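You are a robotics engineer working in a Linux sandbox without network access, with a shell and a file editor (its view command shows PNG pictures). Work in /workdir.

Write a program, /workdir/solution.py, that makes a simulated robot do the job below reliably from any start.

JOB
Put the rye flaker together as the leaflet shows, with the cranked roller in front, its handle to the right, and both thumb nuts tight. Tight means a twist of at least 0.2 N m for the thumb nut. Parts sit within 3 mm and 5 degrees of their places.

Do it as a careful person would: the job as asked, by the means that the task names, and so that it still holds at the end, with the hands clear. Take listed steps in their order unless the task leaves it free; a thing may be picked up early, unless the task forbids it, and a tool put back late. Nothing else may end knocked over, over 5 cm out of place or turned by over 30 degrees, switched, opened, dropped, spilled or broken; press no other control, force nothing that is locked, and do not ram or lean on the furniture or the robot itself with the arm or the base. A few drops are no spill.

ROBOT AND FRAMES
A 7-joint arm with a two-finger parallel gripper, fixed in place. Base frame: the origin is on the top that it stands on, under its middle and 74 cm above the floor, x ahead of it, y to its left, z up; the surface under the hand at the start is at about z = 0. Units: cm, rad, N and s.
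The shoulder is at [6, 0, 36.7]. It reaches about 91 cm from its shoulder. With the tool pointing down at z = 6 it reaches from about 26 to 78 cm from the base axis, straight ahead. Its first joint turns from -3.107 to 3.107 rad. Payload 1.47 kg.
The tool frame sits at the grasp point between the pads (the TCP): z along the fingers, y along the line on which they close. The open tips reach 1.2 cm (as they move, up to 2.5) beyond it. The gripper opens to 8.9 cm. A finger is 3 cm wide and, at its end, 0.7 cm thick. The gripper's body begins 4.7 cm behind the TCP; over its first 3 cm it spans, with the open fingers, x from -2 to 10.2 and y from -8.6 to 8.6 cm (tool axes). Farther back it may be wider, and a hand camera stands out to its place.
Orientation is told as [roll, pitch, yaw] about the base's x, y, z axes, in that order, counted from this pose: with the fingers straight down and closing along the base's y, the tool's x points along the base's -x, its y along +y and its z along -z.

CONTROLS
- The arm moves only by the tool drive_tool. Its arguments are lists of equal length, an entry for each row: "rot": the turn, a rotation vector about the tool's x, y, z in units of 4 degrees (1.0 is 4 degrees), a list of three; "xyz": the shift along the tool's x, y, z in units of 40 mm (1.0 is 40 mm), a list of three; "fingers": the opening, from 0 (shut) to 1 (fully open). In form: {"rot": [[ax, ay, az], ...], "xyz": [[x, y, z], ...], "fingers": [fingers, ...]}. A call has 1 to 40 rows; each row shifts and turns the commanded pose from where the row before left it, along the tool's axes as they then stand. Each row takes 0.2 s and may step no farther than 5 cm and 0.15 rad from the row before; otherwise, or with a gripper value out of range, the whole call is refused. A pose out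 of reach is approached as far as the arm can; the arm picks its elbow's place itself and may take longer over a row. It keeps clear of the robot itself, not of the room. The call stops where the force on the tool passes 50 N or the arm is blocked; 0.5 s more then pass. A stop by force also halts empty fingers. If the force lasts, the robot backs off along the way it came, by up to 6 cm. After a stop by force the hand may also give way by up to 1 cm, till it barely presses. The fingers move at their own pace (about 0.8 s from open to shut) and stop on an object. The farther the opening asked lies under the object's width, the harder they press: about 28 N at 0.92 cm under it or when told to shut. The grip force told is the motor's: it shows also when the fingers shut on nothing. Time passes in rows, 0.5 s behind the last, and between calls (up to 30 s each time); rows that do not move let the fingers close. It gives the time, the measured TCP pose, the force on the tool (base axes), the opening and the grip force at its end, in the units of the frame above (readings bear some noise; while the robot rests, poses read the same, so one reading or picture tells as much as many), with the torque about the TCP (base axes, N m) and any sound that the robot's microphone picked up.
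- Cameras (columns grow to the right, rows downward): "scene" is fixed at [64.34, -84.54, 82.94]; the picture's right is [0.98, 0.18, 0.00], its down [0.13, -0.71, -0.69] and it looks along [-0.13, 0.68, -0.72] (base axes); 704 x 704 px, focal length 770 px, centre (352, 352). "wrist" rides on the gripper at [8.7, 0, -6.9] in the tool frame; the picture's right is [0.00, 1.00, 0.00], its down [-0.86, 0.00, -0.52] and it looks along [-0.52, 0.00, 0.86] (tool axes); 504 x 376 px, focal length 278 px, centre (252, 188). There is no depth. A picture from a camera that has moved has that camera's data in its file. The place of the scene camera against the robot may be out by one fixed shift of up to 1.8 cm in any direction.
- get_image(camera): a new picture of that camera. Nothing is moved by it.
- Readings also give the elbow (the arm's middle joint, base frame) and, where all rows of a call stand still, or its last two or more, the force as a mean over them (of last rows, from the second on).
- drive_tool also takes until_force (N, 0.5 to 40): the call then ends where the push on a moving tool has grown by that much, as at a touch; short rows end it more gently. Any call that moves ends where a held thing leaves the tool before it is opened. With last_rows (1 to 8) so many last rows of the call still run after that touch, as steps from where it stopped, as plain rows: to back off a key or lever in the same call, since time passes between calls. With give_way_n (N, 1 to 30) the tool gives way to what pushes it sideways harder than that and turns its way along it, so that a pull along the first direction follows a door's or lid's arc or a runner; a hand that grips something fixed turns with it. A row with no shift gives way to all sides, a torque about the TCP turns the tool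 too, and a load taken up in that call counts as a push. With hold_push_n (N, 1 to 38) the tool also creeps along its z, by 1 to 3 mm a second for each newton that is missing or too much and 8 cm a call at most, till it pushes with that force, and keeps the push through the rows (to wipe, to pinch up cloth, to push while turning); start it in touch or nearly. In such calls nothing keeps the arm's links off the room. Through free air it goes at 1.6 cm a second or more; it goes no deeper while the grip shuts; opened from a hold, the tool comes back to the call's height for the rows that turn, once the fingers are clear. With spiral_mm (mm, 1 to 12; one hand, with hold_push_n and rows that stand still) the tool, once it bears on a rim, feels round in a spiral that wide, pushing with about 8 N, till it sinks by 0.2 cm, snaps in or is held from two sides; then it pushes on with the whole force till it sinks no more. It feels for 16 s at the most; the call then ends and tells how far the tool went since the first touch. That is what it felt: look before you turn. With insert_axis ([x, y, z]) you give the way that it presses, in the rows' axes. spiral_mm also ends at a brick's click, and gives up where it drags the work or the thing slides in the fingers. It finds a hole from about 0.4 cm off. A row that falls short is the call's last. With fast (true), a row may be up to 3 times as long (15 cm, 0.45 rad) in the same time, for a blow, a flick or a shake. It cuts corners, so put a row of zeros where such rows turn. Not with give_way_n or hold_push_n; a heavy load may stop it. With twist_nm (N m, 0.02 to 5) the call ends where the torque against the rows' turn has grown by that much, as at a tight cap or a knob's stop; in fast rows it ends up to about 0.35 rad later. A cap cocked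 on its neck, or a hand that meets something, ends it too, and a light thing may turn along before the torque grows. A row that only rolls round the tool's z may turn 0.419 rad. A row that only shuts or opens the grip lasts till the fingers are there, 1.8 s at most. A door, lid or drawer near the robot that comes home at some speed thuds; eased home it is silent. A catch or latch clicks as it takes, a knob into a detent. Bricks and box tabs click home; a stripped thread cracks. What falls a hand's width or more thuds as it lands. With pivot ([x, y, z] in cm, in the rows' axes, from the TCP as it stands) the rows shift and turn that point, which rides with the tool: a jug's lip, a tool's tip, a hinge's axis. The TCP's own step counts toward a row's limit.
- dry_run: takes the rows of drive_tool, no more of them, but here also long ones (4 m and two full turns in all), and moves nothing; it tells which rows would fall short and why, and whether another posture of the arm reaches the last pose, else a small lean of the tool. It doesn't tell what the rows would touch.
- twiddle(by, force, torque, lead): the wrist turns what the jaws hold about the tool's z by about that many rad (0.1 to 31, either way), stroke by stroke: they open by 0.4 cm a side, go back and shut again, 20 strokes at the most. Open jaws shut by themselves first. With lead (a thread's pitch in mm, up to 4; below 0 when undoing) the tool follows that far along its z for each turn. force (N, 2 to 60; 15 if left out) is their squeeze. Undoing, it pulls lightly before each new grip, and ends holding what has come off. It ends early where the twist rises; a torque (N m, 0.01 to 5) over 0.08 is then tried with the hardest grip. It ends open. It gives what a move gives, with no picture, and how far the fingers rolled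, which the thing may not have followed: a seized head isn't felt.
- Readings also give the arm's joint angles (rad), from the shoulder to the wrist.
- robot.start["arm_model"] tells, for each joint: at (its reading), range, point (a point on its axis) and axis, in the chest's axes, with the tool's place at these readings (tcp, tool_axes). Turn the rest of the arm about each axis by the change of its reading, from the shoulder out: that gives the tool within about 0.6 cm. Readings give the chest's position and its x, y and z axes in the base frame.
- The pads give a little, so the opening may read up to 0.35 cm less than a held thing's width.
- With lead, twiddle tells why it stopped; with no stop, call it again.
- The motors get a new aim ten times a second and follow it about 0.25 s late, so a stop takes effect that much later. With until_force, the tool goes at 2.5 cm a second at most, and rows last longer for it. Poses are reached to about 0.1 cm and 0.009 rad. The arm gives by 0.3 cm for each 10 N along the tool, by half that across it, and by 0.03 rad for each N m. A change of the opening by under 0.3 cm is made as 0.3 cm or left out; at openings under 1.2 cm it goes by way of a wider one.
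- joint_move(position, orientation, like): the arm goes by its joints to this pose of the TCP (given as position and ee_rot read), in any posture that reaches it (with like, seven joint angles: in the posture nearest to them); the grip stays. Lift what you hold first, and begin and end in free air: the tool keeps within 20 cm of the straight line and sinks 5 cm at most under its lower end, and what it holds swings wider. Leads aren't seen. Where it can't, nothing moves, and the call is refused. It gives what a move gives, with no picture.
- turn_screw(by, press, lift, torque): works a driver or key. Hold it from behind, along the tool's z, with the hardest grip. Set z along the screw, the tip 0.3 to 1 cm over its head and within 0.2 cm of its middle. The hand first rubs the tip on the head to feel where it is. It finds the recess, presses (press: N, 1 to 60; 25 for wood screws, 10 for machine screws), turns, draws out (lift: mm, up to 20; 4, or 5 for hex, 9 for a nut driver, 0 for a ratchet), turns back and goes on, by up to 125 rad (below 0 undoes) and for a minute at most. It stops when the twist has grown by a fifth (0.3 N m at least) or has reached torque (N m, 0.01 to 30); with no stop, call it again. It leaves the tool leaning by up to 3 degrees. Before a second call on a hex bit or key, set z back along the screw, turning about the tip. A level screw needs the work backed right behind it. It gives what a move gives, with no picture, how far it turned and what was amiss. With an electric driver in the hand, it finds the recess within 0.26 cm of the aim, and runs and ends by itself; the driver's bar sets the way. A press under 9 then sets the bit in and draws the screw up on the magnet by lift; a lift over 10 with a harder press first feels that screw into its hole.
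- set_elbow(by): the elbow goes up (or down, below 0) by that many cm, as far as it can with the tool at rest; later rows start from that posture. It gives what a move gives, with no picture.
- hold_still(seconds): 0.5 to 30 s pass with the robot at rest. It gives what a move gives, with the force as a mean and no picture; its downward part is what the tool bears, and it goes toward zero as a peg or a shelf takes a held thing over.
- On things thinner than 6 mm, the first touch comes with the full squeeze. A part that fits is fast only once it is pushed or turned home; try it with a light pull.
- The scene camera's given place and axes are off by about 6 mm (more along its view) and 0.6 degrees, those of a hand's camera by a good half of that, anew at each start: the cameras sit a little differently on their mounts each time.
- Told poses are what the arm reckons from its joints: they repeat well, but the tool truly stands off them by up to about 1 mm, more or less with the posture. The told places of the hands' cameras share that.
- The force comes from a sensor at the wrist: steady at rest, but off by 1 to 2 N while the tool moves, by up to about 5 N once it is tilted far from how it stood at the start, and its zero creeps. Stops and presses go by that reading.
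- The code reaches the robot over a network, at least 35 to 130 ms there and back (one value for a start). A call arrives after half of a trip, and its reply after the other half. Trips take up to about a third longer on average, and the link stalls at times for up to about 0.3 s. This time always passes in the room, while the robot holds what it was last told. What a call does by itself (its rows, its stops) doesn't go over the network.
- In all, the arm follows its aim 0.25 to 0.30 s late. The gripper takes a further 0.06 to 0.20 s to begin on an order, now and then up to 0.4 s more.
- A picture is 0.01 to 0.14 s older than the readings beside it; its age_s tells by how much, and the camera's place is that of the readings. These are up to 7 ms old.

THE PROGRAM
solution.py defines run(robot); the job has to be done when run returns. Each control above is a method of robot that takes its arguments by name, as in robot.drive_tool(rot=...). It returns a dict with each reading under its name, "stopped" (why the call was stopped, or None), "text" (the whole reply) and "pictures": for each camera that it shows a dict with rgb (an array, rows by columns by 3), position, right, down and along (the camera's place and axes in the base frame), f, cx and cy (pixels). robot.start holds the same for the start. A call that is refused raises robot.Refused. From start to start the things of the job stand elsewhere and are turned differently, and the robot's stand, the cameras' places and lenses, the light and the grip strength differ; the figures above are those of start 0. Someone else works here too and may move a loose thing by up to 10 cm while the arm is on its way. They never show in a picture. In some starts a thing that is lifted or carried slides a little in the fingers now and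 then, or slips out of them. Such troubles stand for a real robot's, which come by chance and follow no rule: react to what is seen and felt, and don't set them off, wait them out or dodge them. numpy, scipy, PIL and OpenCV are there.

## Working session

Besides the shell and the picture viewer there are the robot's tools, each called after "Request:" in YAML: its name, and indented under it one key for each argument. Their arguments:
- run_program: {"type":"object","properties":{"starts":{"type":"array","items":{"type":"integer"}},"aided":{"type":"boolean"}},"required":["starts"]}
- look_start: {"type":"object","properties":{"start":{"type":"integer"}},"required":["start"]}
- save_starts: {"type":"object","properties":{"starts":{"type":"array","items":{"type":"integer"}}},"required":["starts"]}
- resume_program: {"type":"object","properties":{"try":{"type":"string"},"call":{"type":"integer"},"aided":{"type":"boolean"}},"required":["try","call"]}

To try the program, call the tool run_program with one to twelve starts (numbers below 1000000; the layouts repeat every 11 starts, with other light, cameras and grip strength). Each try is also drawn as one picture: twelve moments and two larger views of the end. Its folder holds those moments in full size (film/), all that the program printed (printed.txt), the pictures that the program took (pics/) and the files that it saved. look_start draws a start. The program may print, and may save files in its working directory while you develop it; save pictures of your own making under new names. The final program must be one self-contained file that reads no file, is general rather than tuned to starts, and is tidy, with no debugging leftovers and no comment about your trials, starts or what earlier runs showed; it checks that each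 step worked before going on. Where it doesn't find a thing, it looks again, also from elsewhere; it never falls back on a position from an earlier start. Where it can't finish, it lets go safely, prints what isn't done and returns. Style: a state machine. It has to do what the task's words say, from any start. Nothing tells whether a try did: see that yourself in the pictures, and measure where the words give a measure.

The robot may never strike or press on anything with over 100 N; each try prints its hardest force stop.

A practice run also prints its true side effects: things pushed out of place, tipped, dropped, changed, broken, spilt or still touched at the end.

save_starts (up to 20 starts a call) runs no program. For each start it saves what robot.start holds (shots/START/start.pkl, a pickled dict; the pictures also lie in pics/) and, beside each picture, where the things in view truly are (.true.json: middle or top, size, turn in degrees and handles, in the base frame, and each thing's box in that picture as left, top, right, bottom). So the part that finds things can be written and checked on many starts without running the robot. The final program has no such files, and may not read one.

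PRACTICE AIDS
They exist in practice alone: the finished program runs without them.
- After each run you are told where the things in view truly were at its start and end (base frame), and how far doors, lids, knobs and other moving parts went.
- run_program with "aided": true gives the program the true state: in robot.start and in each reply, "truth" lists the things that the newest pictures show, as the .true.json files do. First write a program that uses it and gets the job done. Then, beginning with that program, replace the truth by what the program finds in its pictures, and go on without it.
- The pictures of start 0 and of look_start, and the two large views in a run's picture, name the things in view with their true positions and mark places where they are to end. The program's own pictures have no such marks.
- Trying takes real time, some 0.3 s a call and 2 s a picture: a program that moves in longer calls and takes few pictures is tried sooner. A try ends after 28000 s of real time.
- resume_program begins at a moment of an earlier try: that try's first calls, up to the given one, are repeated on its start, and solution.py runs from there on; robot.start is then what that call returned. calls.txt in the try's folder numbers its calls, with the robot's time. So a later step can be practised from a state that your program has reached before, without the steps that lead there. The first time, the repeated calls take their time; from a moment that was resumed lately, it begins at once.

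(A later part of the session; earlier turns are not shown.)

View /workdir/w/a.png

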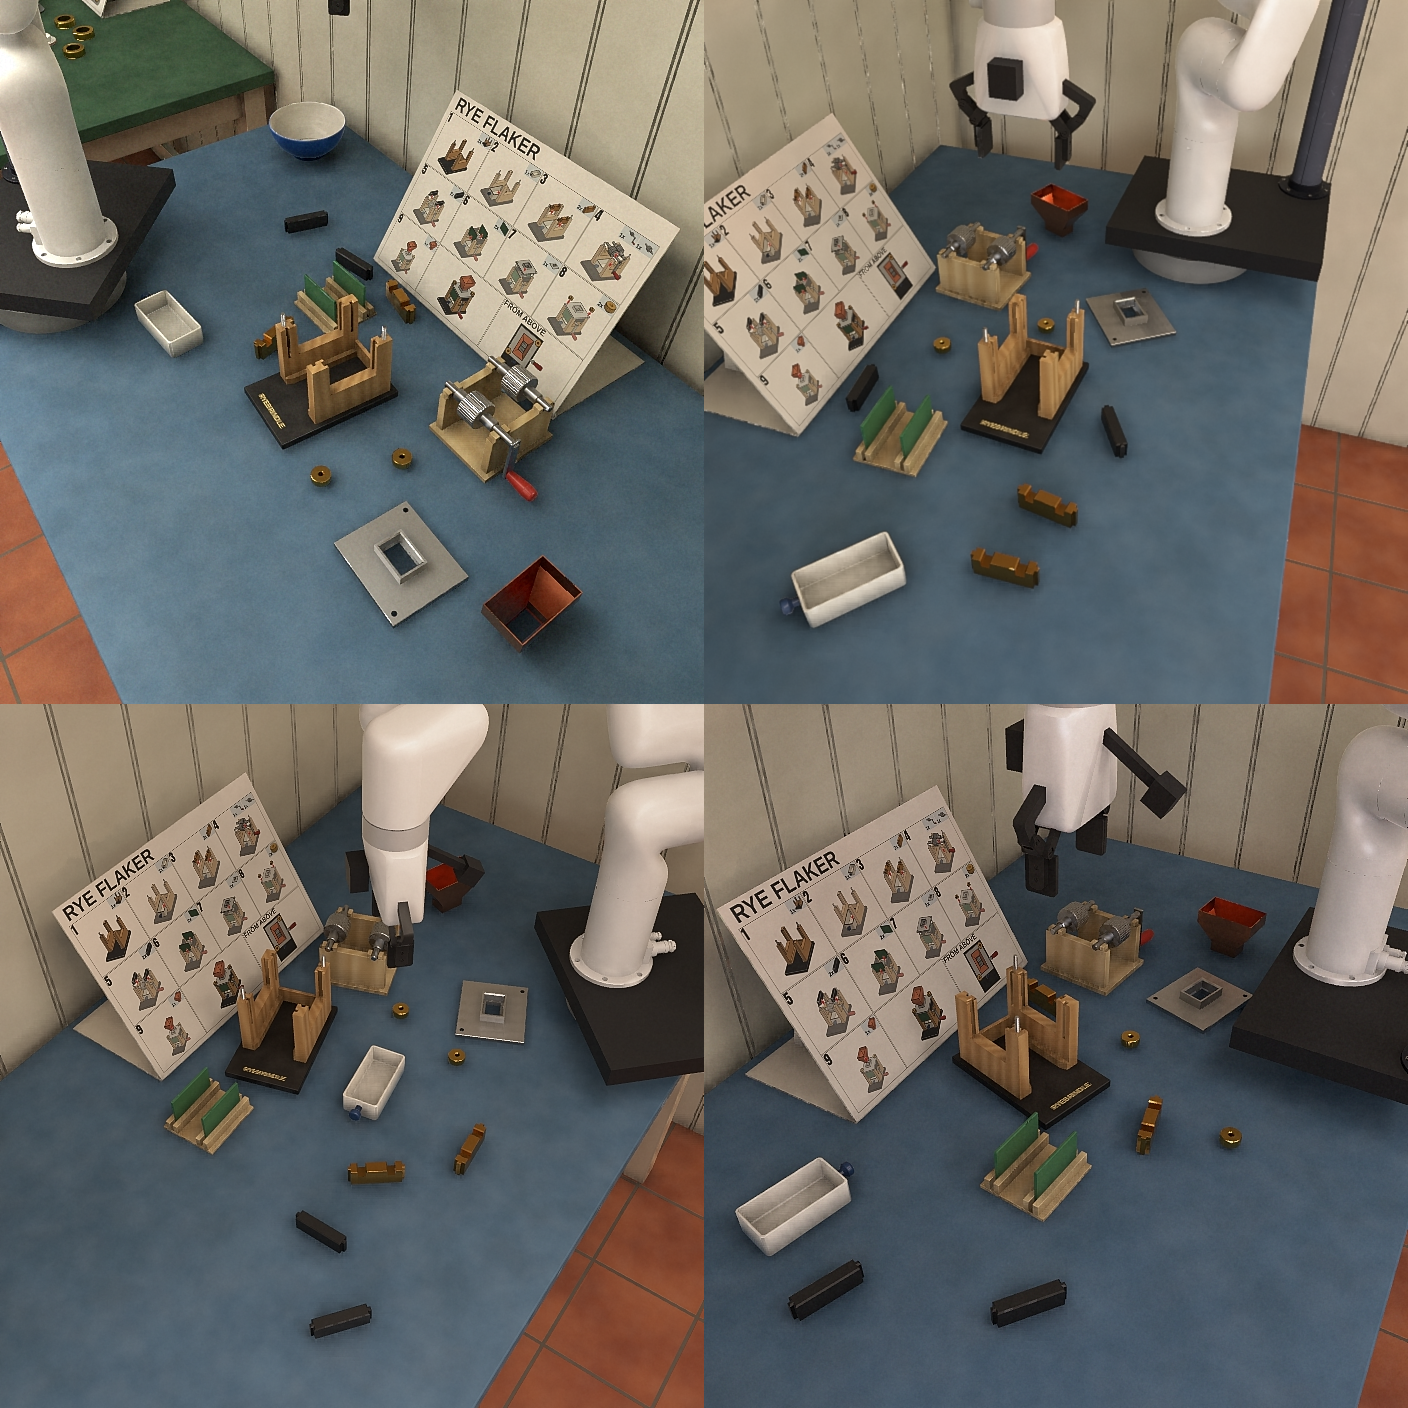

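View /workdir/w/b.png

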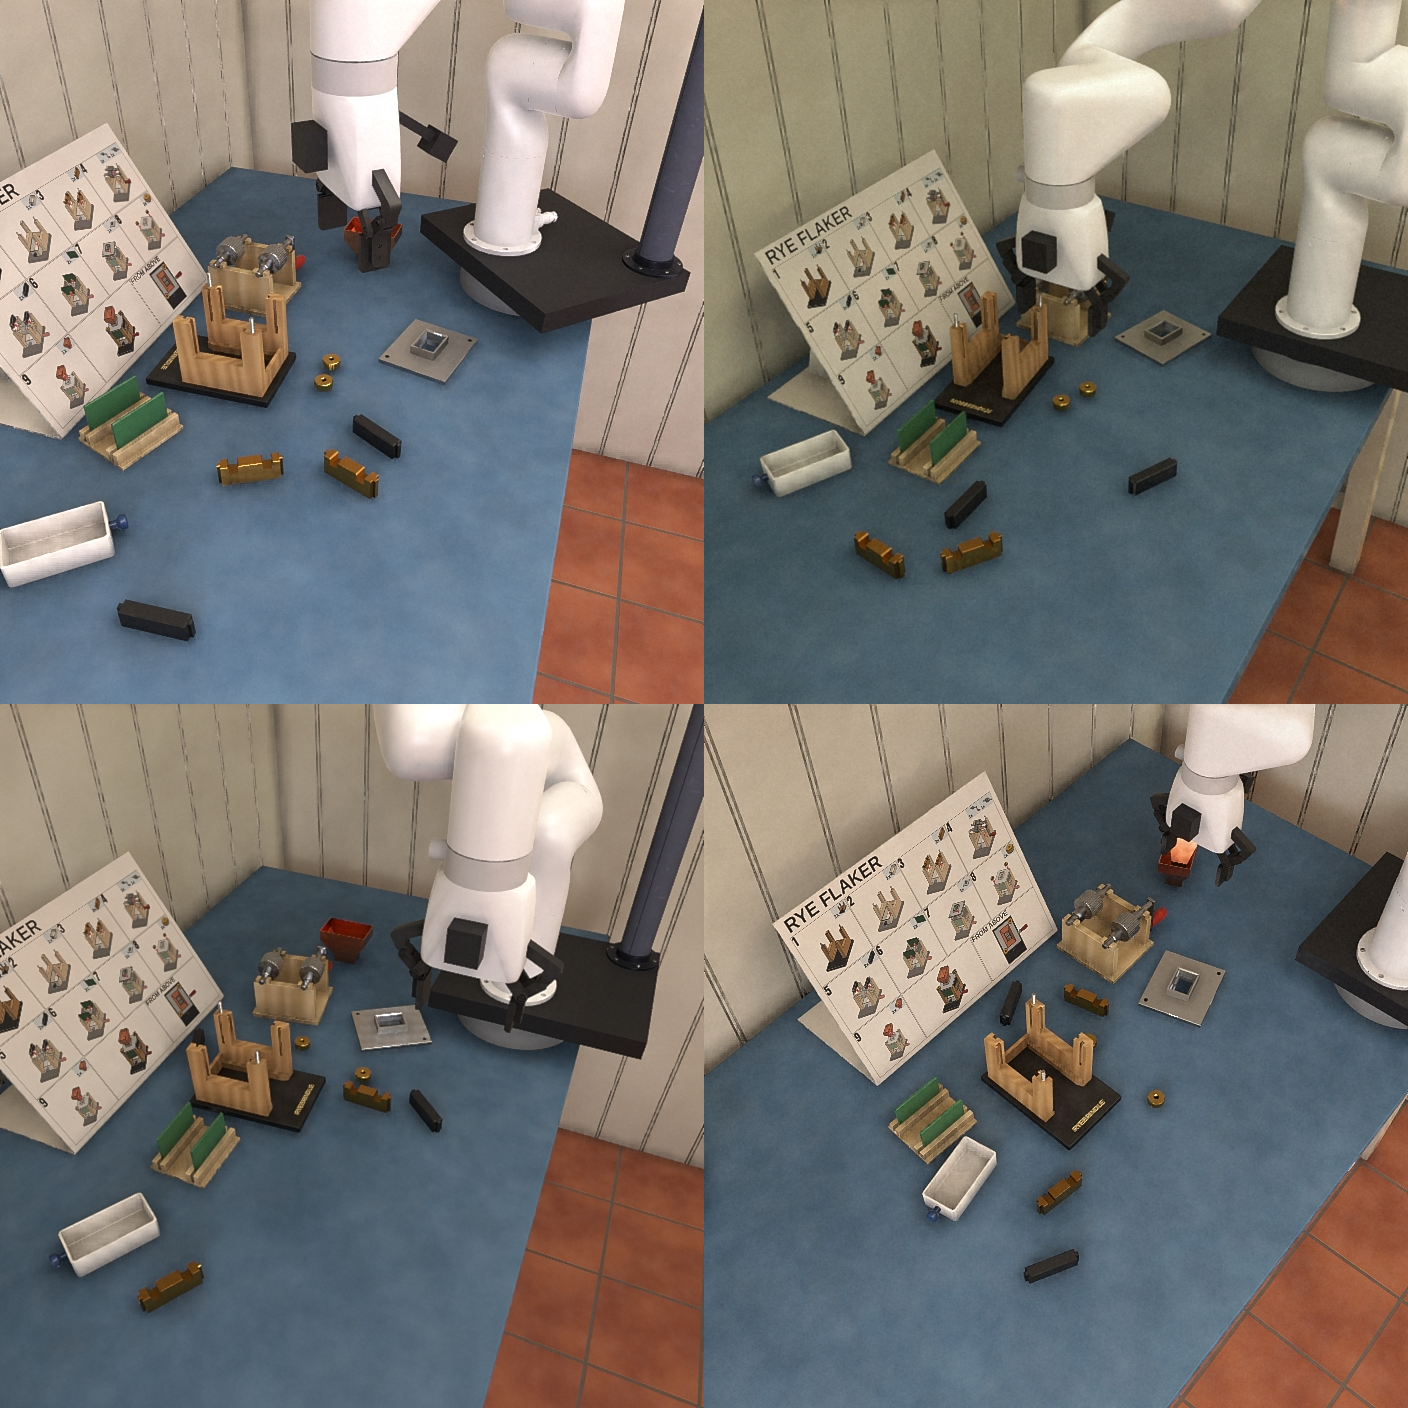

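View /workdir/w/c.png

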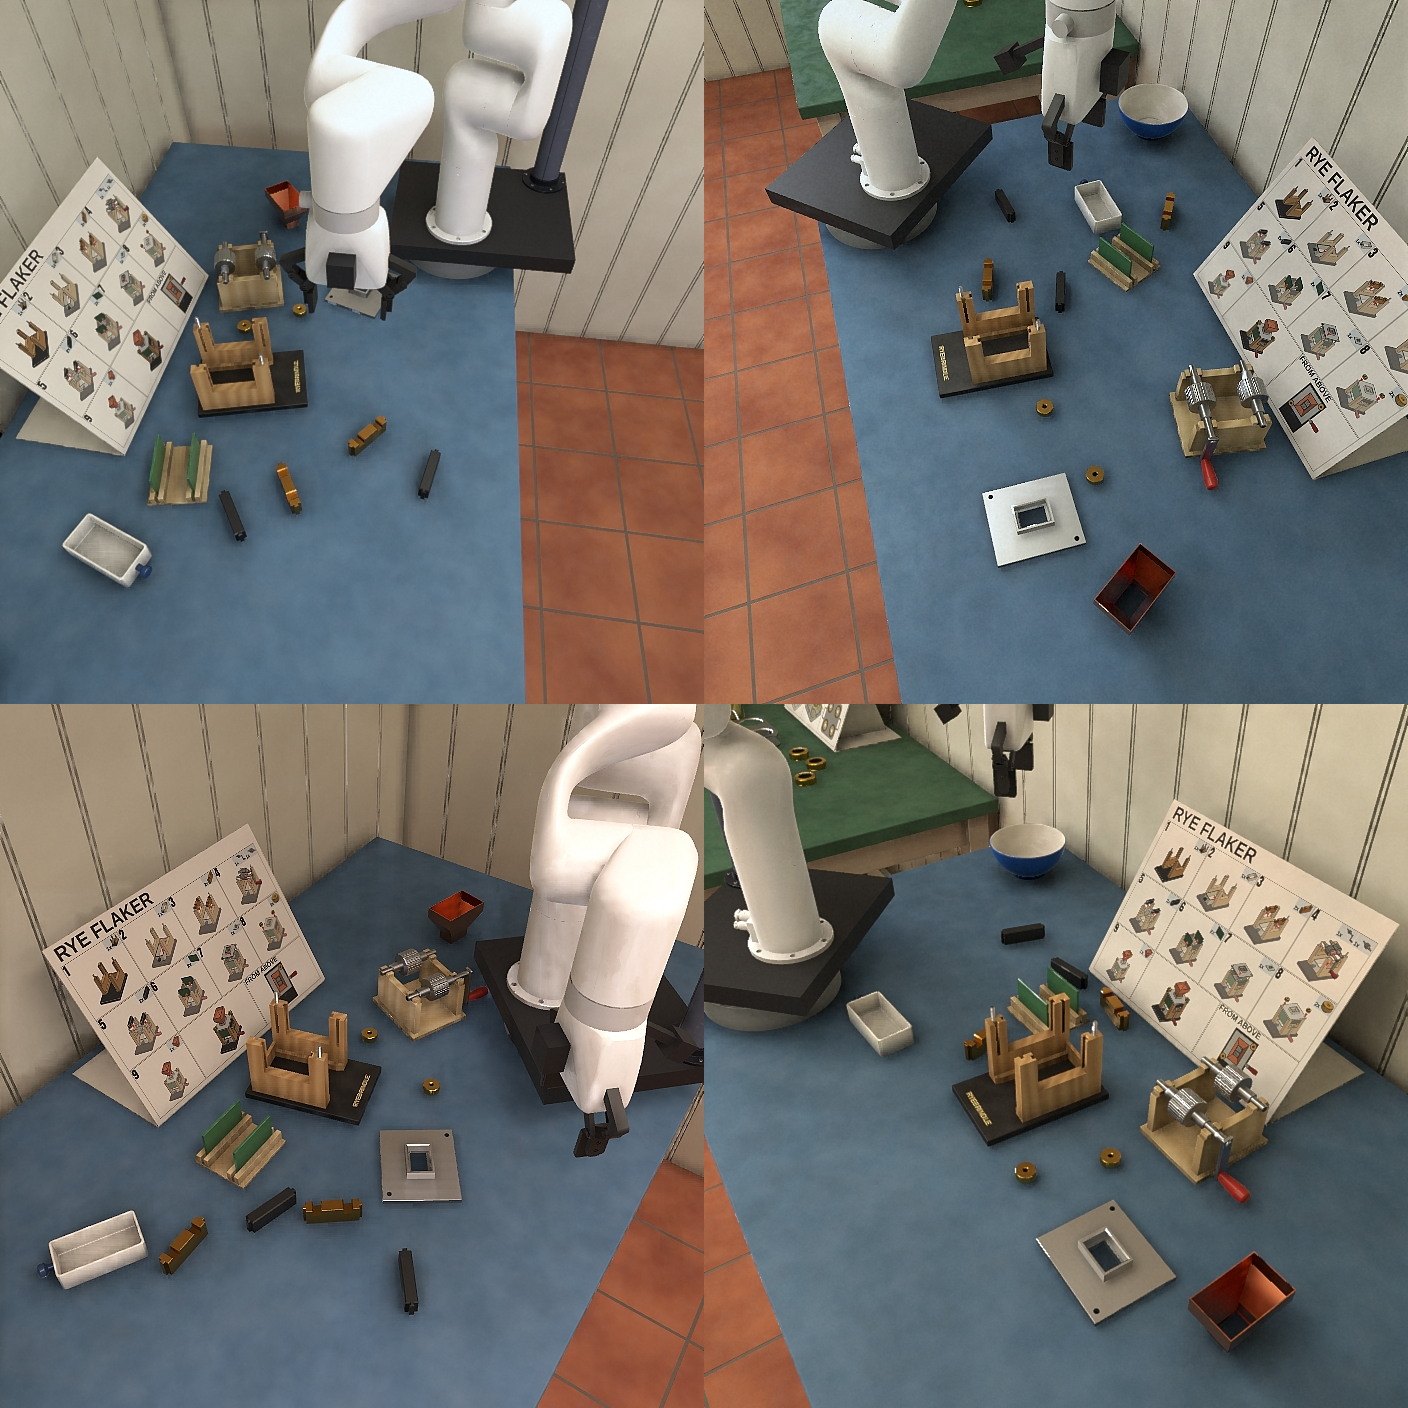

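```bash
cd /workdir; python3 -c "
import json,pickle
for s in range(20):
    t=json.load(open(f'shots/{s}/pics/000_scene.true.json'))['things']
    st=pickle.load(open(f'shots/{s}/start.pkl','rb'))
    print('---',s,st['position'],st['ee_rot'],st['joint angles'],st['chest position'], 'cam',st['pictures']['scene']['position'],st['pictures']['scene']['f'],st['pictures']['wrist']['f'])
    if s<12:
      for x in t: print('   ',x['name'],x['centre'],x['size'],x['yaw'],x['tilt'],x['foot_top_z'],x.get('handles',''))
"
```

```text
--- 0 [41.8, 33.26, 36.89] [0.0, 0.0, 0.0] [0.621, 0.04, 0.129, 1.874, -0.005, 1.227, -2.389] [-0.01, -0.0, 36.7] cam [ 64.34 -84.54  82.94] 770.4 277.9
    flaker frame [47.2, -15.1, 6.9] [12.0, 18.5, 13.8] -49.0 0 [0.0, 13.8] 
    enamel catcher [20.9, -5.9, 1.7] [5.6, 13.0, 3.4] -131.0 0 [0.0, 3.4] 
    bronze bearing [38.3, -6.5, 1.5] [1.6, 7.9, 3.0] 151.0 0 [0.0, 3.0] 
    black keeper [36.5, 22.7, 1.3] [1.6, 7.9, 2.5] -60.0 0 [0.0, 2.5] 
    green panel [43.8, 0.8, 3.3] [7.9, 0.4, 5.6] -43.0 0 [0.5, 6.1] 
    bronze bearing [55.8, 4.8, 1.5] [1.6, 7.9, 3.0] 35.0 0 [0.0, 3.0] 
    black keeper [46.9, 12.9, 1.3] [1.6, 7.9, 2.5] -124.0 0 [0.0, 2.5] 
    green panel [47.6, 4.9, 3.3] [7.9, 0.4, 5.6] -43.0 0 [0.5, 6.1] 
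    cranked roller [70.9, -22.4, 5.4] [17.2, 4.0, 8.7] -43.0 0 [1.0, 9.8] [[68.7, -20.3, 7.8]]
    plain roller [74.0, -14.8, 7.8] [11.2, 4.0, 4.0] -43.0 9 [5.5, 10.1] [[74.0, -14.8, 7.8]]
    top plate [61.9, -38.9, 1.1] [10.8, 12.4, 2.2] 44.0 0 [0.0, 2.2] [[61.9, -38.9, 1.5]]
    copper hopper [76.5, -44.4, 3.6] [5.6, 9.2, 7.2] -41.0 0 [0.0, 7.2] 
    thumb nut [50.2, -29.2, 0.8] [2.6, 2.6, 1.6] -90.0 0 [0.0, 1.6] 
    thumb nut [60.1, -24.7, 0.8] [2.6, 2.6, 1.6] -52.0 0 [0.0, 1.6] 
    cereal bowl [31.4, 47.0, 3.4] [15.0, 14.8, 6.8] -45.0 0 [0.0, 6.8] 
--- 1 [40.26, -17.1, 35.01] [-0.002, -0.002, 0.0] [-0.817, -0.325, 0.319, 2.286, 0.108, 1.164, 2.585] [0.0, 0.01, 36.7] cam [116.83  13.98  73.62] 740.3 277.9
    flaker frame [46.4, -15.0, 6.9] [12.0, 18.5, 13.8] 87.0 0 [0.0, 13.8] 
    enamel catcher [81.6, -23.9, 1.7] [5.6, 13.0, 3.4] 49.0 0 [0.0, 3.4] 
    bronze bearing [64.4, -5.8, 1.5] [1.6, 7.9, 3.0] -8.0 0 [0.0, 3.0] 
    black keeper [52.9, -37.6, 1.3] [1.6, 7.9, 2.5] -85.0 0 [0.0, 2.5] 
    green panel [59.4, -25.5, 3.3] [7.9, 0.4, 5.6] -180.0 0 [0.5, 6.1] 
    bronze bearing [74.1, -7.5, 1.5] [1.6, 7.9, 3.0] 2.0 0 [0.0, 3.0] 
    black keeper [49.6, -1.4, 1.3] [1.6, 7.9, 2.5] 121.0 0 [0.0, 2.5] 
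    green panel [59.5, -31.0, 3.3] [7.9, 0.4, 5.6] -180.0 0 [0.5, 6.1] 
    cranked roller [19.8, -27.6, 5.4] [17.2, 4.0, 8.7] 173.0 0 [1.0, 9.8] [[22.8, -28.0, 7.8]]
    plain roller [21.8, -35.6, 7.8] [11.2, 4.0, 4.0] 173.0 9 [5.5, 10.1] [[21.8, -35.6, 7.8]]
    top plate [23.7, -5.8, 1.1] [10.8, 12.4, 2.2] -55.0 0 [0.0, 2.2] [[23.7, -5.8, 1.5]]
    copper hopper [1.8, -25.0, 3.6] [5.6, 9.2, 7.2] -24.0 0 [0.0, 7.2] 
    thumb nut [40.6, -31.0, 0.8] [2.6, 2.6, 1.6] 97.0 0 [0.0, 1.6] 
    thumb nut [31.0, -17.6, 0.8] [2.6, 2.6, 1.6] -21.0 0 [0.0, 1.6] 
    roller rest [22.3, -31.8, 4.0] [11.2, 12.4, 8.0] 173.0 0 [0.0, 8.0] 
    panel holder [59.5, -28.2, 1.1] [10.0, 9.0, 2.1] -180.0 0 [0.0, 2.1] 
--- 2 [43.82, 12.51, 32.67] [0.0, 0.0, 0.0] [1.649, -0.653, -1.121, 2.251, -0.609, 1.271, -2.314] [0.01, -0.01, 36.68] cam [ 63.6  101.   111.71] 954.6 277.9
    flaker frame [57.7, -0.8, 6.9] [12.0, 18.5, 13.8] 152.0 0 [0.0, 13.8] 
    enamel catcher [45.9, 11.7, 1.7] [5.6, 13.0, 3.4] 145.0 0 [0.0, 3.4] 
    bronze bearing [34.3, 25.3, 1.5] [1.6, 7.9, 3.0] 140.0 0 [0.0, 3.0] 
    black keeper [57.1, 34.6, 1.3] [1.6, 7.9, 2.5] -134.0 0 [0.0, 2.5] 
    green panel [68.3, 13.8, 3.3] [7.9, 0.4, 5.6] -133.0 0 [0.5, 6.1] 
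    bronze bearing [48.1, 26.9, 1.5] [1.6, 7.9, 3.0] -97.0 0 [0.0, 3.0] 
    black keeper [56.7, 47.6, 1.3] [1.6, 7.9, 2.5] 97.0 0 [0.0, 2.5] 
    green panel [72.4, 10.1, 3.3] [7.9, 0.4, 5.6] -133.0 0 [0.5, 6.1] 
    cranked roller [37.9, -17.0, 5.4] [17.2, 4.0, 8.7] -116.0 0 [1.0, 9.8] [[39.2, -14.3, 7.8]]
    plain roller [46.1, -17.7, 7.8] [11.2, 4.0, 4.0] -116.0 9 [5.5, 10.1] [[46.1, -17.7, 7.8]]
    top plate [23.5, -1.3, 1.1] [10.8, 12.4, 2.2] -20.0 0 [0.0, 2.2] [[23.5, -1.3, 1.5]]
    copper hopper [24.2, -29.1, 3.6] [5.6, 9.2, 7.2] -66.0 0 [0.0, 7.2] 
    thumb nut [31.8, 7.7, 0.8] [2.6, 2.6, 1.6] -101.0 0 [0.0, 1.6] 
    thumb nut [38.2, -3.6, 0.8] [2.6, 2.6, 1.6] -164.0 0 [0.0, 1.6] 
    roller rest [42.6, -16.0, 4.0] [11.2, 12.4, 8.0] -116.0 0 [0.0, 8.0] 
    panel holder [70.4, 11.9, 1.1] [10.0, 9.0, 2.1] -133.0 0 [0.0, 2.1] 
--- 3 [27.75, 39.84, 37.05] [0.002, 0.0, 0.002] [0.97, -0.079, 0.096, 2.002, 0.009, 1.216, -2.079] [-0.0, -0.01, 36.7] cam [ -5.6  102.65  70.22] 815.1 277.9
    flaker frame [37.1, 32.2, 6.9] [12.0, 18.5, 13.8] -106.0 0 [0.0, 13.8] 
    enamel catcher [47.4, 64.5, 1.7] [5.6, 13.0, 3.4] -14.0 0 [0.0, 3.4] 
    bronze bearing [43.2, 17.4, 1.5] [1.6, 7.9, 3.0] 72.0 0 [0.0, 3.0] 
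    black keeper [37.5, 71.9, 1.3] [1.6, 7.9, 2.5] -21.0 0 [0.0, 2.5] 
    green panel [24.4, 47.8, 3.3] [7.9, 0.4, 5.6] -95.0 0 [0.5, 6.1] 
    bronze bearing [18.6, 34.4, 1.5] [1.6, 7.9, 3.0] 12.0 0 [0.0, 3.0] 
    black keeper [18.8, 63.3, 1.3] [1.6, 7.9, 2.5] 142.0 0 [0.0, 2.5] 
    green panel [29.9, 47.2, 3.3] [7.9, 0.4, 5.6] -95.0 0 [0.5, 6.1] 
    cranked roller [37.9, 1.9, 5.4] [17.2, 4.0, 8.7] -96.0 0 [1.0, 9.8] [[38.2, 4.8, 7.8]]
    plain roller [45.8, 4.0, 7.8] [11.2, 4.0, 4.0] -96.0 9 [5.5, 10.1] [[45.8, 4.0, 7.8]]
    top plate [23.5, 4.8, 1.1] [10.8, 12.4, 2.2] -16.0 0 [0.0, 2.2] [[23.5, 4.8, 1.5]]
    copper hopper [25.0, -10.9, 3.6] [5.6, 9.2, 7.2] -97.0 0 [0.0, 7.2] 
    thumb nut [9.3, 31.0, 0.8] [2.6, 2.6, 1.6] 142.0 0 [0.0, 1.6] 
    thumb nut [28.2, 19.5, 0.8] [2.6, 2.6, 1.6] 123.0 0 [0.0, 1.6] 
    panel holder [27.2, 47.5, 1.1] [10.0, 9.0, 2.1] -95.0 0 [0.0, 2.1] 
    leaflet [60.9, 30.0, 13.3] [42.0, 19.3, 26.5] -90.0 0 [0.0, 26.5] 
--- 4 [46.1, 26.86, 31.45] [-0.002, 0.0, 0.0] [0.382, 0.058, 0.213, 2.011, -0.014, 1.075, -2.541] [-0.0, 0.0, 36.68] cam [74.98 84.63 63.94] 722.1 277.9
    flaker frame [55.2, 2.5, 6.9] [12.0, 18.5, 13.8] 49.0 0 [0.0, 13.8] 
    enamel catcher [80.1, 26.3, 1.7] [5.6, 13.0, 3.4] -92.0 0 [0.0, 3.4] 
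    bronze bearing [47.7, 30.2, 1.5] [1.6, 7.9, 3.0] -154.0 0 [0.0, 3.0] 
    black keeper [41.8, 25.4, 1.3] [1.6, 7.9, 2.5] -161.0 0 [0.0, 2.5] 
    green panel [68.9, 12.7, 3.3] [7.9, 0.4, 5.6] -153.0 0 [0.5, 6.1] 
    bronze bearing [58.4, 24.3, 1.5] [1.6, 7.9, 3.0] 76.0 0 [0.0, 3.0] 
    black keeper [73.6, 39.8, 1.3] [1.6, 7.9, 2.5] -129.0 0 [0.0, 2.5] 
    green panel [71.4, 7.8, 3.3] [7.9, 0.4, 5.6] -153.0 0 [0.5, 6.1] 
    cranked roller [39.2, -15.2, 5.4] [17.2, 4.0, 8.7] -135.0 0 [1.0, 9.8] [[41.3, -13.0, 7.8]]
    plain roller [46.7, -18.5, 7.8] [11.2, 4.0, 4.0] -135.0 9 [5.5, 10.1] [[46.7, -18.5, 7.8]]
    top plate [25.4, 10.9, 1.1] [10.8, 12.4, 2.2] 124.0 0 [0.0, 2.2] [[25.4, 10.9, 1.5]]
    copper hopper [20.7, -17.5, 3.6] [5.6, 9.2, 7.2] -134.0 0 [0.0, 7.2] 
    thumb nut [43.4, 12.1, 0.8] [2.6, 2.6, 1.6] -109.0 0 [0.0, 1.6] 
    thumb nut [40.4, 8.1, 0.8] [2.6, 2.6, 1.6] 162.0 0 [0.0, 1.6] 
    panel holder [70.1, 10.2, 1.1] [10.0, 9.0, 2.1] -153.0 0 [0.0, 2.1] 
--- 5 [49.9, -19.01, 28.58] [0.0, 0.0, 0.0] [-0.223, 0.073, -0.188, 2.079, 0.016, 0.991, 2.721] [-0.01, 0.01, 36.7] cam [130.4   31.62  86.4 ] 930.0 277.9
    flaker frame [34.9, -40.6, 6.9] [12.0, 18.5, 13.8] 97.0 0 [0.0, 13.8] 
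    enamel catcher [65.9, -51.8, 1.7] [5.6, 13.0, 3.4] 65.0 0 [0.0, 3.4] 
    bronze bearing [66.7, -22.0, 1.5] [1.6, 7.9, 3.0] -123.0 0 [0.0, 3.0] 
    black keeper [59.9, -27.8, 1.3] [1.6, 7.9, 2.5] 90.0 0 [0.0, 2.5] 
    green panel [52.7, -35.9, 3.3] [7.9, 0.4, 5.6] -179.0 0 [0.5, 6.1] 
    bronze bearing [72.9, -31.6, 1.5] [1.6, 7.9, 3.0] -6.0 0 [0.0, 3.0] 
    black keeper [42.4, -9.3, 1.3] [1.6, 7.9, 2.5] 65.0 0 [0.0, 2.5] 
    green panel [52.9, -41.4, 3.3] [7.9, 0.4, 5.6] -179.0 0 [0.5, 6.1] 
    cranked roller [10.5, -37.2, 5.4] [17.2, 4.0, 8.7] 179.0 0 [1.0, 9.8] [[13.5, -37.2, 7.8]]
    plain roller [13.4, -44.9, 7.8] [11.2, 4.0, 4.0] 179.0 9 [5.5, 10.1] [[13.4, -44.9, 7.8]]
    top plate [9.7, -23.8, 1.1] [10.8, 12.4, 2.2] -105.0 0 [0.0, 2.2] [[9.7, -23.8, 1.5]]
    thumb nut [29.6, -26.9, 0.8] [2.6, 2.6, 1.6] -2.0 0 [0.0, 1.6] 
    thumb nut [34.5, -28.7, 0.8] [2.6, 2.6, 1.6] 173.0 0 [0.0, 1.6] 
    panel holder [52.8, -38.6, 1.1] [10.0, 9.0, 2.1] -179.0 0 [0.0, 2.1] 
--- 6 [46.19, -0.18, 33.32] [0.0, 0.0, 0.0] [1.367, -0.682, -1.134, 2.224, -0.632, 1.307, -2.618] [0.0, -0.0, 36.7] cam [103.27  10.78  75.59] 677.2 277.9
    flaker frame [38.0, -32.8, 6.9] [12.0, 18.5, 13.8] -175.0 0 [0.0, 13.8] 
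    enamel catcher [70.1, -37.6, 1.7] [5.6, 13.0, 3.4] 58.0 0 [0.0, 3.4] 
    bronze bearing [33.1, -16.2, 1.5] [1.6, 7.9, 3.0] -1.0 0 [0.0, 3.0] 
    black keeper [32.0, -7.0, 1.3] [1.6, 7.9, 2.5] 139.0 0 [0.0, 2.5] 
    green panel [52.5, -32.6, 3.3] [7.9, 0.4, 5.6] 180.0 0 [0.5, 6.1] 
    bronze bearing [72.4, -25.7, 1.5] [1.6, 7.9, 3.0] -123.0 0 [0.0, 3.0] 
    black keeper [33.2, -47.5, 1.3] [1.6, 7.9, 2.5] 114.0 0 [0.0, 2.5] 
    green panel [52.5, -38.1, 3.3] [7.9, 0.4, 5.6] 180.0 0 [0.5, 6.1] 
    cranked roller [10.2, -35.6, 5.4] [17.2, 4.0, 8.7] -170.0 0 [1.0, 9.8] [[13.1, -35.1, 7.8]]
    plain roller [14.5, -42.7, 7.8] [11.2, 4.0, 4.0] -170.0 9 [5.5, 10.1] [[14.5, -42.7, 7.8]]
    top plate [14.1, -19.4, 1.1] [10.8, 12.4, 2.2] 33.0 0 [0.0, 2.2] [[14.1, -19.4, 1.5]]
    copper hopper [-3.8, -35.6, 3.6] [5.6, 9.2, 7.2] -178.0 0 [0.0, 7.2] 
    thumb nut [28.1, -19.0, 0.8] [2.6, 2.6, 1.6] 79.0 0 [0.0, 1.6] 
    thumb nut [24.8, -31.6, 0.8] [2.6, 2.6, 1.6] -77.0 0 [0.0, 1.6] 
--- 7 [23.1, -28.48, 26.07] [0.004, 0.0, -0.009] [-1.11, -0.382, 0.079, 2.618, 0.04, 0.908, 2.089] [0.02, 0.01, 36.69] cam [110.23  19.71 122.48] 936.9 277.9
    flaker frame [54.6, -29.5, 6.9] [12.0, 18.5, 13.8] 178.0 0 [0.0, 13.8] 
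    enamel catcher [76.0, -28.8, 1.7] [5.6, 13.0, 3.4] 100.0 0 [0.0, 3.4] 
    bronze bearing [38.6, -35.7, 1.5] [1.6, 7.9, 3.0] -168.0 0 [0.0, 3.0] 
    black keeper [46.7, -44.8, 1.3] [1.6, 7.9, 2.5] -65.0 0 [0.0, 2.5] 
    green panel [70.9, -36.3, 3.3] [7.9, 0.4, 5.6] 176.0 0 [0.5, 6.1] 
    bronze bearing [67.4, -16.8, 1.5] [1.6, 7.9, 3.0] -99.0 0 [0.0, 3.0] 
    black keeper [76.4, -10.6, 1.3] [1.6, 7.9, 2.5] -117.0 0 [0.0, 2.5] 
    green panel [70.6, -41.8, 3.3] [7.9, 0.4, 5.6] 176.0 0 [0.5, 6.1] 
    cranked roller [23.6, -37.5, 5.4] [17.2, 4.0, 8.7] -180.0 0 [1.0, 9.8] [[26.6, -37.5, 7.8]]
    plain roller [26.7, -45.2, 7.8] [11.2, 4.0, 4.0] -180.0 9 [5.5, 10.1] [[26.7, -45.2, 7.8]]
    top plate [25.6, -25.7, 1.1] [10.8, 12.4, 2.2] -74.0 0 [0.0, 2.2] [[25.6, -25.7, 1.5]]
    copper hopper [5.7, -41.8, 3.6] [5.6, 9.2, 7.2] -66.0 0 [0.0, 7.2] 
    thumb nut [45.8, -15.9, 0.8] [2.6, 2.6, 1.6] 180.0 0 [0.0, 1.6] 
    thumb nut [44.4, -30.4, 0.8] [2.6, 2.6, 1.6] -50.0 0 [0.0, 1.6] 
    roller rest [26.6, -41.3, 4.0] [11.2, 12.4, 8.0] -180.0 0 [0.0, 8.0] 
    leaflet [50.3, -59.5, 13.3] [42.0, 19.3, 26.5] 179.0 0 [0.0, 26.5] 
--- 8 [46.89, -15.27, 28.19] [0.0, 0.0, 0.0] [-0.461, -0.058, 0.103, 2.241, 0.007, 0.956, 2.779] [0.0, -0.0, 36.7] cam [104.08  -5.01  86.85] 619.7 277.9
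    flaker frame [42.3, -33.3, 6.9] [12.0, 18.5, 13.8] -165.0 0 [0.0, 13.8] 
    enamel catcher [75.0, -45.5, 1.7] [5.6, 13.0, 3.4] 161.0 0 [0.0, 3.4] 
    bronze bearing [50.7, -12.0, 1.5] [1.6, 7.9, 3.0] -128.0 0 [0.0, 3.0] 
    black keeper [67.0, -30.2, 1.3] [1.6, 7.9, 2.5] 125.0 0 [0.0, 2.5] 
    green panel [60.4, -37.7, 3.3] [7.9, 0.4, 5.6] -169.0 0 [0.5, 6.1] 
    bronze bearing [61.6, -22.8, 1.5] [1.6, 7.9, 3.0] -59.0 0 [0.0, 3.0] 
    black keeper [56.0, -1.6, 1.3] [1.6, 7.9, 2.5] 78.0 0 [0.0, 2.5] 
    green panel [61.4, -43.1, 3.3] [7.9, 0.4, 5.6] -169.0 0 [0.5, 6.1] 
    cranked roller [15.2, -36.7, 5.4] [17.2, 4.0, 8.7] -164.0 0 [1.0, 9.8] [[18.1, -35.9, 7.8]]
    plain roller [20.2, -43.3, 7.8] [11.2, 4.0, 4.0] -164.0 9 [5.5, 10.1] [[20.2, -43.3, 7.8]]
    top plate [16.4, -17.3, 1.1] [10.8, 12.4, 2.2] -108.0 0 [0.0, 2.2] [[16.4, -17.3, 1.5]]
    copper hopper [-2.3, -36.4, 3.6] [5.6, 9.2, 7.2] -50.0 0 [0.0, 7.2] 
    thumb nut [24.5, -28.5, 0.8] [2.6, 2.6, 1.6] 173.0 0 [0.0, 1.6] 
    thumb nut [30.0, -37.9, 0.8] [2.6, 2.6, 1.6] -158.0 0 [0.0, 1.6] 
    panel holder [60.9, -40.4, 1.1] [10.0, 9.0, 2.1] -169.0 0 [0.0, 2.1] 
    roller rest [19.1, -39.5, 4.0] [11.2, 12.4, 8.0] -164.0 0 [0.0, 8.0] 
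--- 9 [45.71, -7.52, 36.63] [-0.002, 0.0, 0.002] [-1.709, -0.876, 1.114, 2.121, 0.759, 1.525, 2.304] [0.01, 0.0, 36.68] cam [ 73.86 -70.48  86.38] 642.3 277.9
    flaker frame [37.6, -21.7, 6.9] [12.0, 18.5, 13.8] -51.0 0 [0.0, 13.8] 
    enamel catcher [38.2, 18.5, 1.7] [5.6, 13.0, 3.4] -133.0 0 [0.0, 3.4] 
    bronze bearing [29.1, -7.9, 1.5] [1.6, 7.9, 3.0] 27.0 0 [0.0, 3.0] 
    black keeper [22.3, 10.6, 1.3] [1.6, 7.9, 2.5] 50.0 0 [0.0, 2.5] 
    green panel [48.0, 4.9, 3.3] [7.9, 0.4, 5.6] -22.0 0 [0.5, 6.1] 
    bronze bearing [51.6, 22.8, 1.5] [1.6, 7.9, 3.0] 13.0 0 [0.0, 3.0] 
    black keeper [41.9, -4.5, 1.3] [1.6, 7.9, 2.5] -155.0 0 [0.0, 2.5] 
    green panel [50.1, 10.0, 3.3] [7.9, 0.4, 5.6] -22.0 0 [0.5, 6.1] 
    cranked roller [73.1, -21.3, 5.4] [17.2, 4.0, 8.7] -57.0 0 [1.0, 9.8] [[71.4, -18.7, 7.8]]
    plain roller [77.9, -14.6, 7.8] [11.2, 4.0, 4.0] -57.0 9 [5.5, 10.1] [[77.9, -14.6, 7.8]]
    top plate [56.5, -43.1, 1.1] [10.8, 12.4, 2.2] 132.0 0 [0.0, 2.2] [[56.5, -43.1, 1.5]]
    copper hopper [73.1, -47.3, 3.6] [5.6, 9.2, 7.2] -15.0 0 [0.0, 7.2] 
    thumb nut [61.7, -33.6, 0.8] [2.6, 2.6, 1.6] 161.0 0 [0.0, 1.6] 
    thumb nut [50.0, -26.7, 0.8] [2.6, 2.6, 1.6] -28.0 0 [0.0, 1.6] 
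    panel holder [49.0, 7.5, 1.1] [10.0, 9.0, 2.1] -22.0 0 [0.0, 2.1] 
--- 10 [20.76, 39.22, 27.15] [0.0, 0.002, 0.0] [1.11, -0.099, 0.098, 2.318, 0.014, 0.923, -1.943] [0.02, -0.01, 36.69] cam [52.38 88.76 87.6 ] 761.2 277.9
    flaker frame [44.6, 5.8, 6.9] [12.0, 18.5, 13.8] -118.0 0 [0.0, 13.8] 
    enamel catcher [77.0, 31.1, 1.7] [5.6, 13.0, 3.4] 106.0 0 [0.0, 3.4] 
    bronze bearing [65.3, 32.1, 1.5] [1.6, 7.9, 3.0] 138.0 0 [0.0, 3.0] 
    black keeper [53.6, 28.5, 1.3] [1.6, 7.9, 2.5] -59.0 0 [0.0, 2.5] 
    green panel [55.0, 18.9, 3.3] [7.9, 0.4, 5.6] -133.0 0 [0.5, 6.1] 
    bronze bearing [45.6, 30.4, 1.5] [1.6, 7.9, 3.0] 84.0 0 [0.0, 3.0] 
    black keeper [37.9, 41.9, 1.3] [1.6, 7.9, 2.5] -6.0 0 [0.0, 2.5] 
    green panel [59.1, 15.1, 3.3] [7.9, 0.4, 5.6] -133.0 0 [0.5, 6.1] 
    cranked roller [20.0, -6.4, 5.4] [17.2, 4.0, 8.7] -158.0 0 [1.0, 9.8] [[22.8, -5.3, 7.8]]
    plain roller [25.6, -12.4, 7.8] [11.2, 4.0, 4.0] -158.0 9 [5.5, 10.1] [[25.6, -12.4, 7.8]]
    top plate [32.2, 24.2, 1.1] [10.8, 12.4, 2.2] 171.0 0 [0.0, 2.2] [[32.2, 24.2, 1.5]]
    copper hopper [12.6, -28.3, 3.6] [5.6, 9.2, 7.2] 121.0 0 [0.0, 7.2] 
    thumb nut [26.9, 10.3, 0.8] [2.6, 2.6, 1.6] -169.0 0 [0.0, 1.6] 
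    thumb nut [34.1, -2.8, 0.8] [2.6, 2.6, 1.6] -95.0 0 [0.0, 1.6] 
--- 11 [37.82, 16.55, 32.28] [0.0, 0.0, 0.001] [1.009, -0.419, -0.478, 2.416, -0.211, 1.112, -2.482] [0.0, 0.01, 36.7] cam [ 66.55 -86.6   74.6 ] 764.1 277.9
    flaker frame [47.2, -15.1, 6.9] [12.0, 18.5, 13.8] -49.0 0 [0.0, 13.8] 
    enamel catcher [20.9, -5.9, 1.7] [5.6, 13.0, 3.4] -131.0 0 [0.0, 3.4] 
    bronze bearing [38.3, -6.5, 1.5] [1.6, 7.9, 3.0] 151.0 0 [0.0, 3.0] 
    black keeper [36.5, 22.7, 1.3] [1.6, 7.9, 2.5] -60.0 0 [0.0, 2.5] 
    green panel [43.8, 0.8, 3.3] [7.9, 0.4, 5.6] -43.0 0 [0.5, 6.1] 
    bronze bearing [55.8, 4.8, 1.5] [1.6, 7.9, 3.0] 35.0 0 [0.0, 3.0] 
    black keeper [46.9, 12.9, 1.3] [1.6, 7.9, 2.5] -124.0 0 [0.0, 2.5] 
    green panel [47.6, 4.9, 3.3] [7.9, 0.4, 5.6] -43.0 0 [0.5, 6.1] 
    cranked roller [70.9, -22.4, 5.4] [17.2, 4.0, 8.7] -43.0 0 [1.0, 9.8] [[68.7, -20.3, 7.8]]
    plain roller [74.0, -14.8, 7.8] [11.2, 4.0, 4.0] -43.0 9 [5.5, 10.1] [[74.0, -14.8, 7.8]]
    top plate [61.9, -38.9, 1.1] [10.8, 12.4, 2.2] 44.0 0 [0.0, 2.2] [[61.9, -38.9, 1.5]]
    copper hopper [76.5, -44.4, 3.6] [5.6, 9.2, 7.2] -41.0 0 [0.0, 7.2] 
    thumb nut [50.2, -29.2, 0.8] [2.6, 2.6, 1.6] -90.0 0 [0.0, 1.6] 
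    thumb nut [60.1, -24.7, 0.8] [2.6, 2.6, 1.6] -52.0 0 [0.0, 1.6] 
    panel holder [45.7, 2.9, 1.1] [10.0, 9.0, 2.1] -43.0 0 [0.0, 2.1] 
    leaflet [71.3, 7.7, 13.3] [42.0, 19.3, 26.5] -45.0 0 [0.0, 26.5] 
--- 12 [44.51, -12.81, 36.62] [0.0, 0.0, 0.0] [-1.805, -0.808, 1.117, 2.122, 0.71, 1.478, 2.215] [0.01, -0.02, 36.7] cam [141.17  37.38  89.88] 967.1 277.9
--- 13 [46.15, -3.99, 30.87] [0.0, 0.0, 0.002] [1.44, 1.066, -1.939, 2.224, 0.956, 1.529, 2.274] [0.01, 0.01, 36.7] cam [ 73.59 117.71  87.46] 967.1 277.9
--- 14 [-0.74, 35.95, 33.38] [0.0, 0.0, 0.0] [1.632, -0.356, 0.113, 2.375, 0.044, 1.122, -1.422] [-0.01, 0.01, 36.71] cam [-21.04  95.2   69.24] 755.6 277.9
--- 15 [36.6, -22.8, 33.36] [0.0, 0.0, 0.0] [-0.932, -0.309, 0.267, 2.325, 0.089, 1.117, 2.424] [-0.01, 0.0, 36.7] cam [70.3  67.94 85.02] 657.9 277.9
--- 16 [46.19, -3.23, 30.37] [0.0, 0.002, 0.002] [1.464, 1.058, -1.929, 2.232, 0.956, 1.51, 2.297] [0.0, 0.0, 36.69] cam [130.29  25.42  90.94] 929.7 277.9
--- 17 [50.36, -17.77, 26.56] [0.0, 0.0, 0.0] [-0.284, 0.096, -0.099, 2.112, 0.012, 0.935, 2.752] [-0.01, -0.01, 36.7] cam [103.46   5.57  77.64] 673.1 277.9
--- 18 [11.49, -39.1, 33.06] [0.0, 0.0, 0.0] [-1.503, -0.25, 0.066, 2.292, 0.019, 1.1, 1.695] [0.0, 0.01, 36.71] cam [120.22  -5.74  70.16] 648.0 277.9
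--- 19 [12.68, -38.15, 32.92] [0.0, 0.0, 0.0] [-1.487, -0.276, 0.084, 2.32, 0.026, 1.098, 1.723] [0.01, -0.0, 36.72] cam [101.03  -6.93  90.02] 628.4 277.9
```

Request:
look_start:
  start: 3

```text
time: 0.0
position: [27.75, 39.84, 37.05]
ee_rot: [0.002, 0.0, 0.002]
ft_force: [0.0, 0.0, 0.0]
ft_torque: [0.0, 0.0, 0.0]
width: 8.89
grasp_force: 0.0
joint angles: [0.97, -0.079, 0.096, 2.002, 0.009, 1.216, -2.079]
elbow: [7.21, 2.71, 66.3]
chest position: [-0.0, -0.01, 36.7]
chest axes: [[1.0, -0.0002, 0.0], [0.0002, 1.0, 0.0], [0.0, 0.0, 1.0]]
pictures: runs/002_start3/pics/000_scene.png, runs/002_start3/pics/000_wrist.png
```

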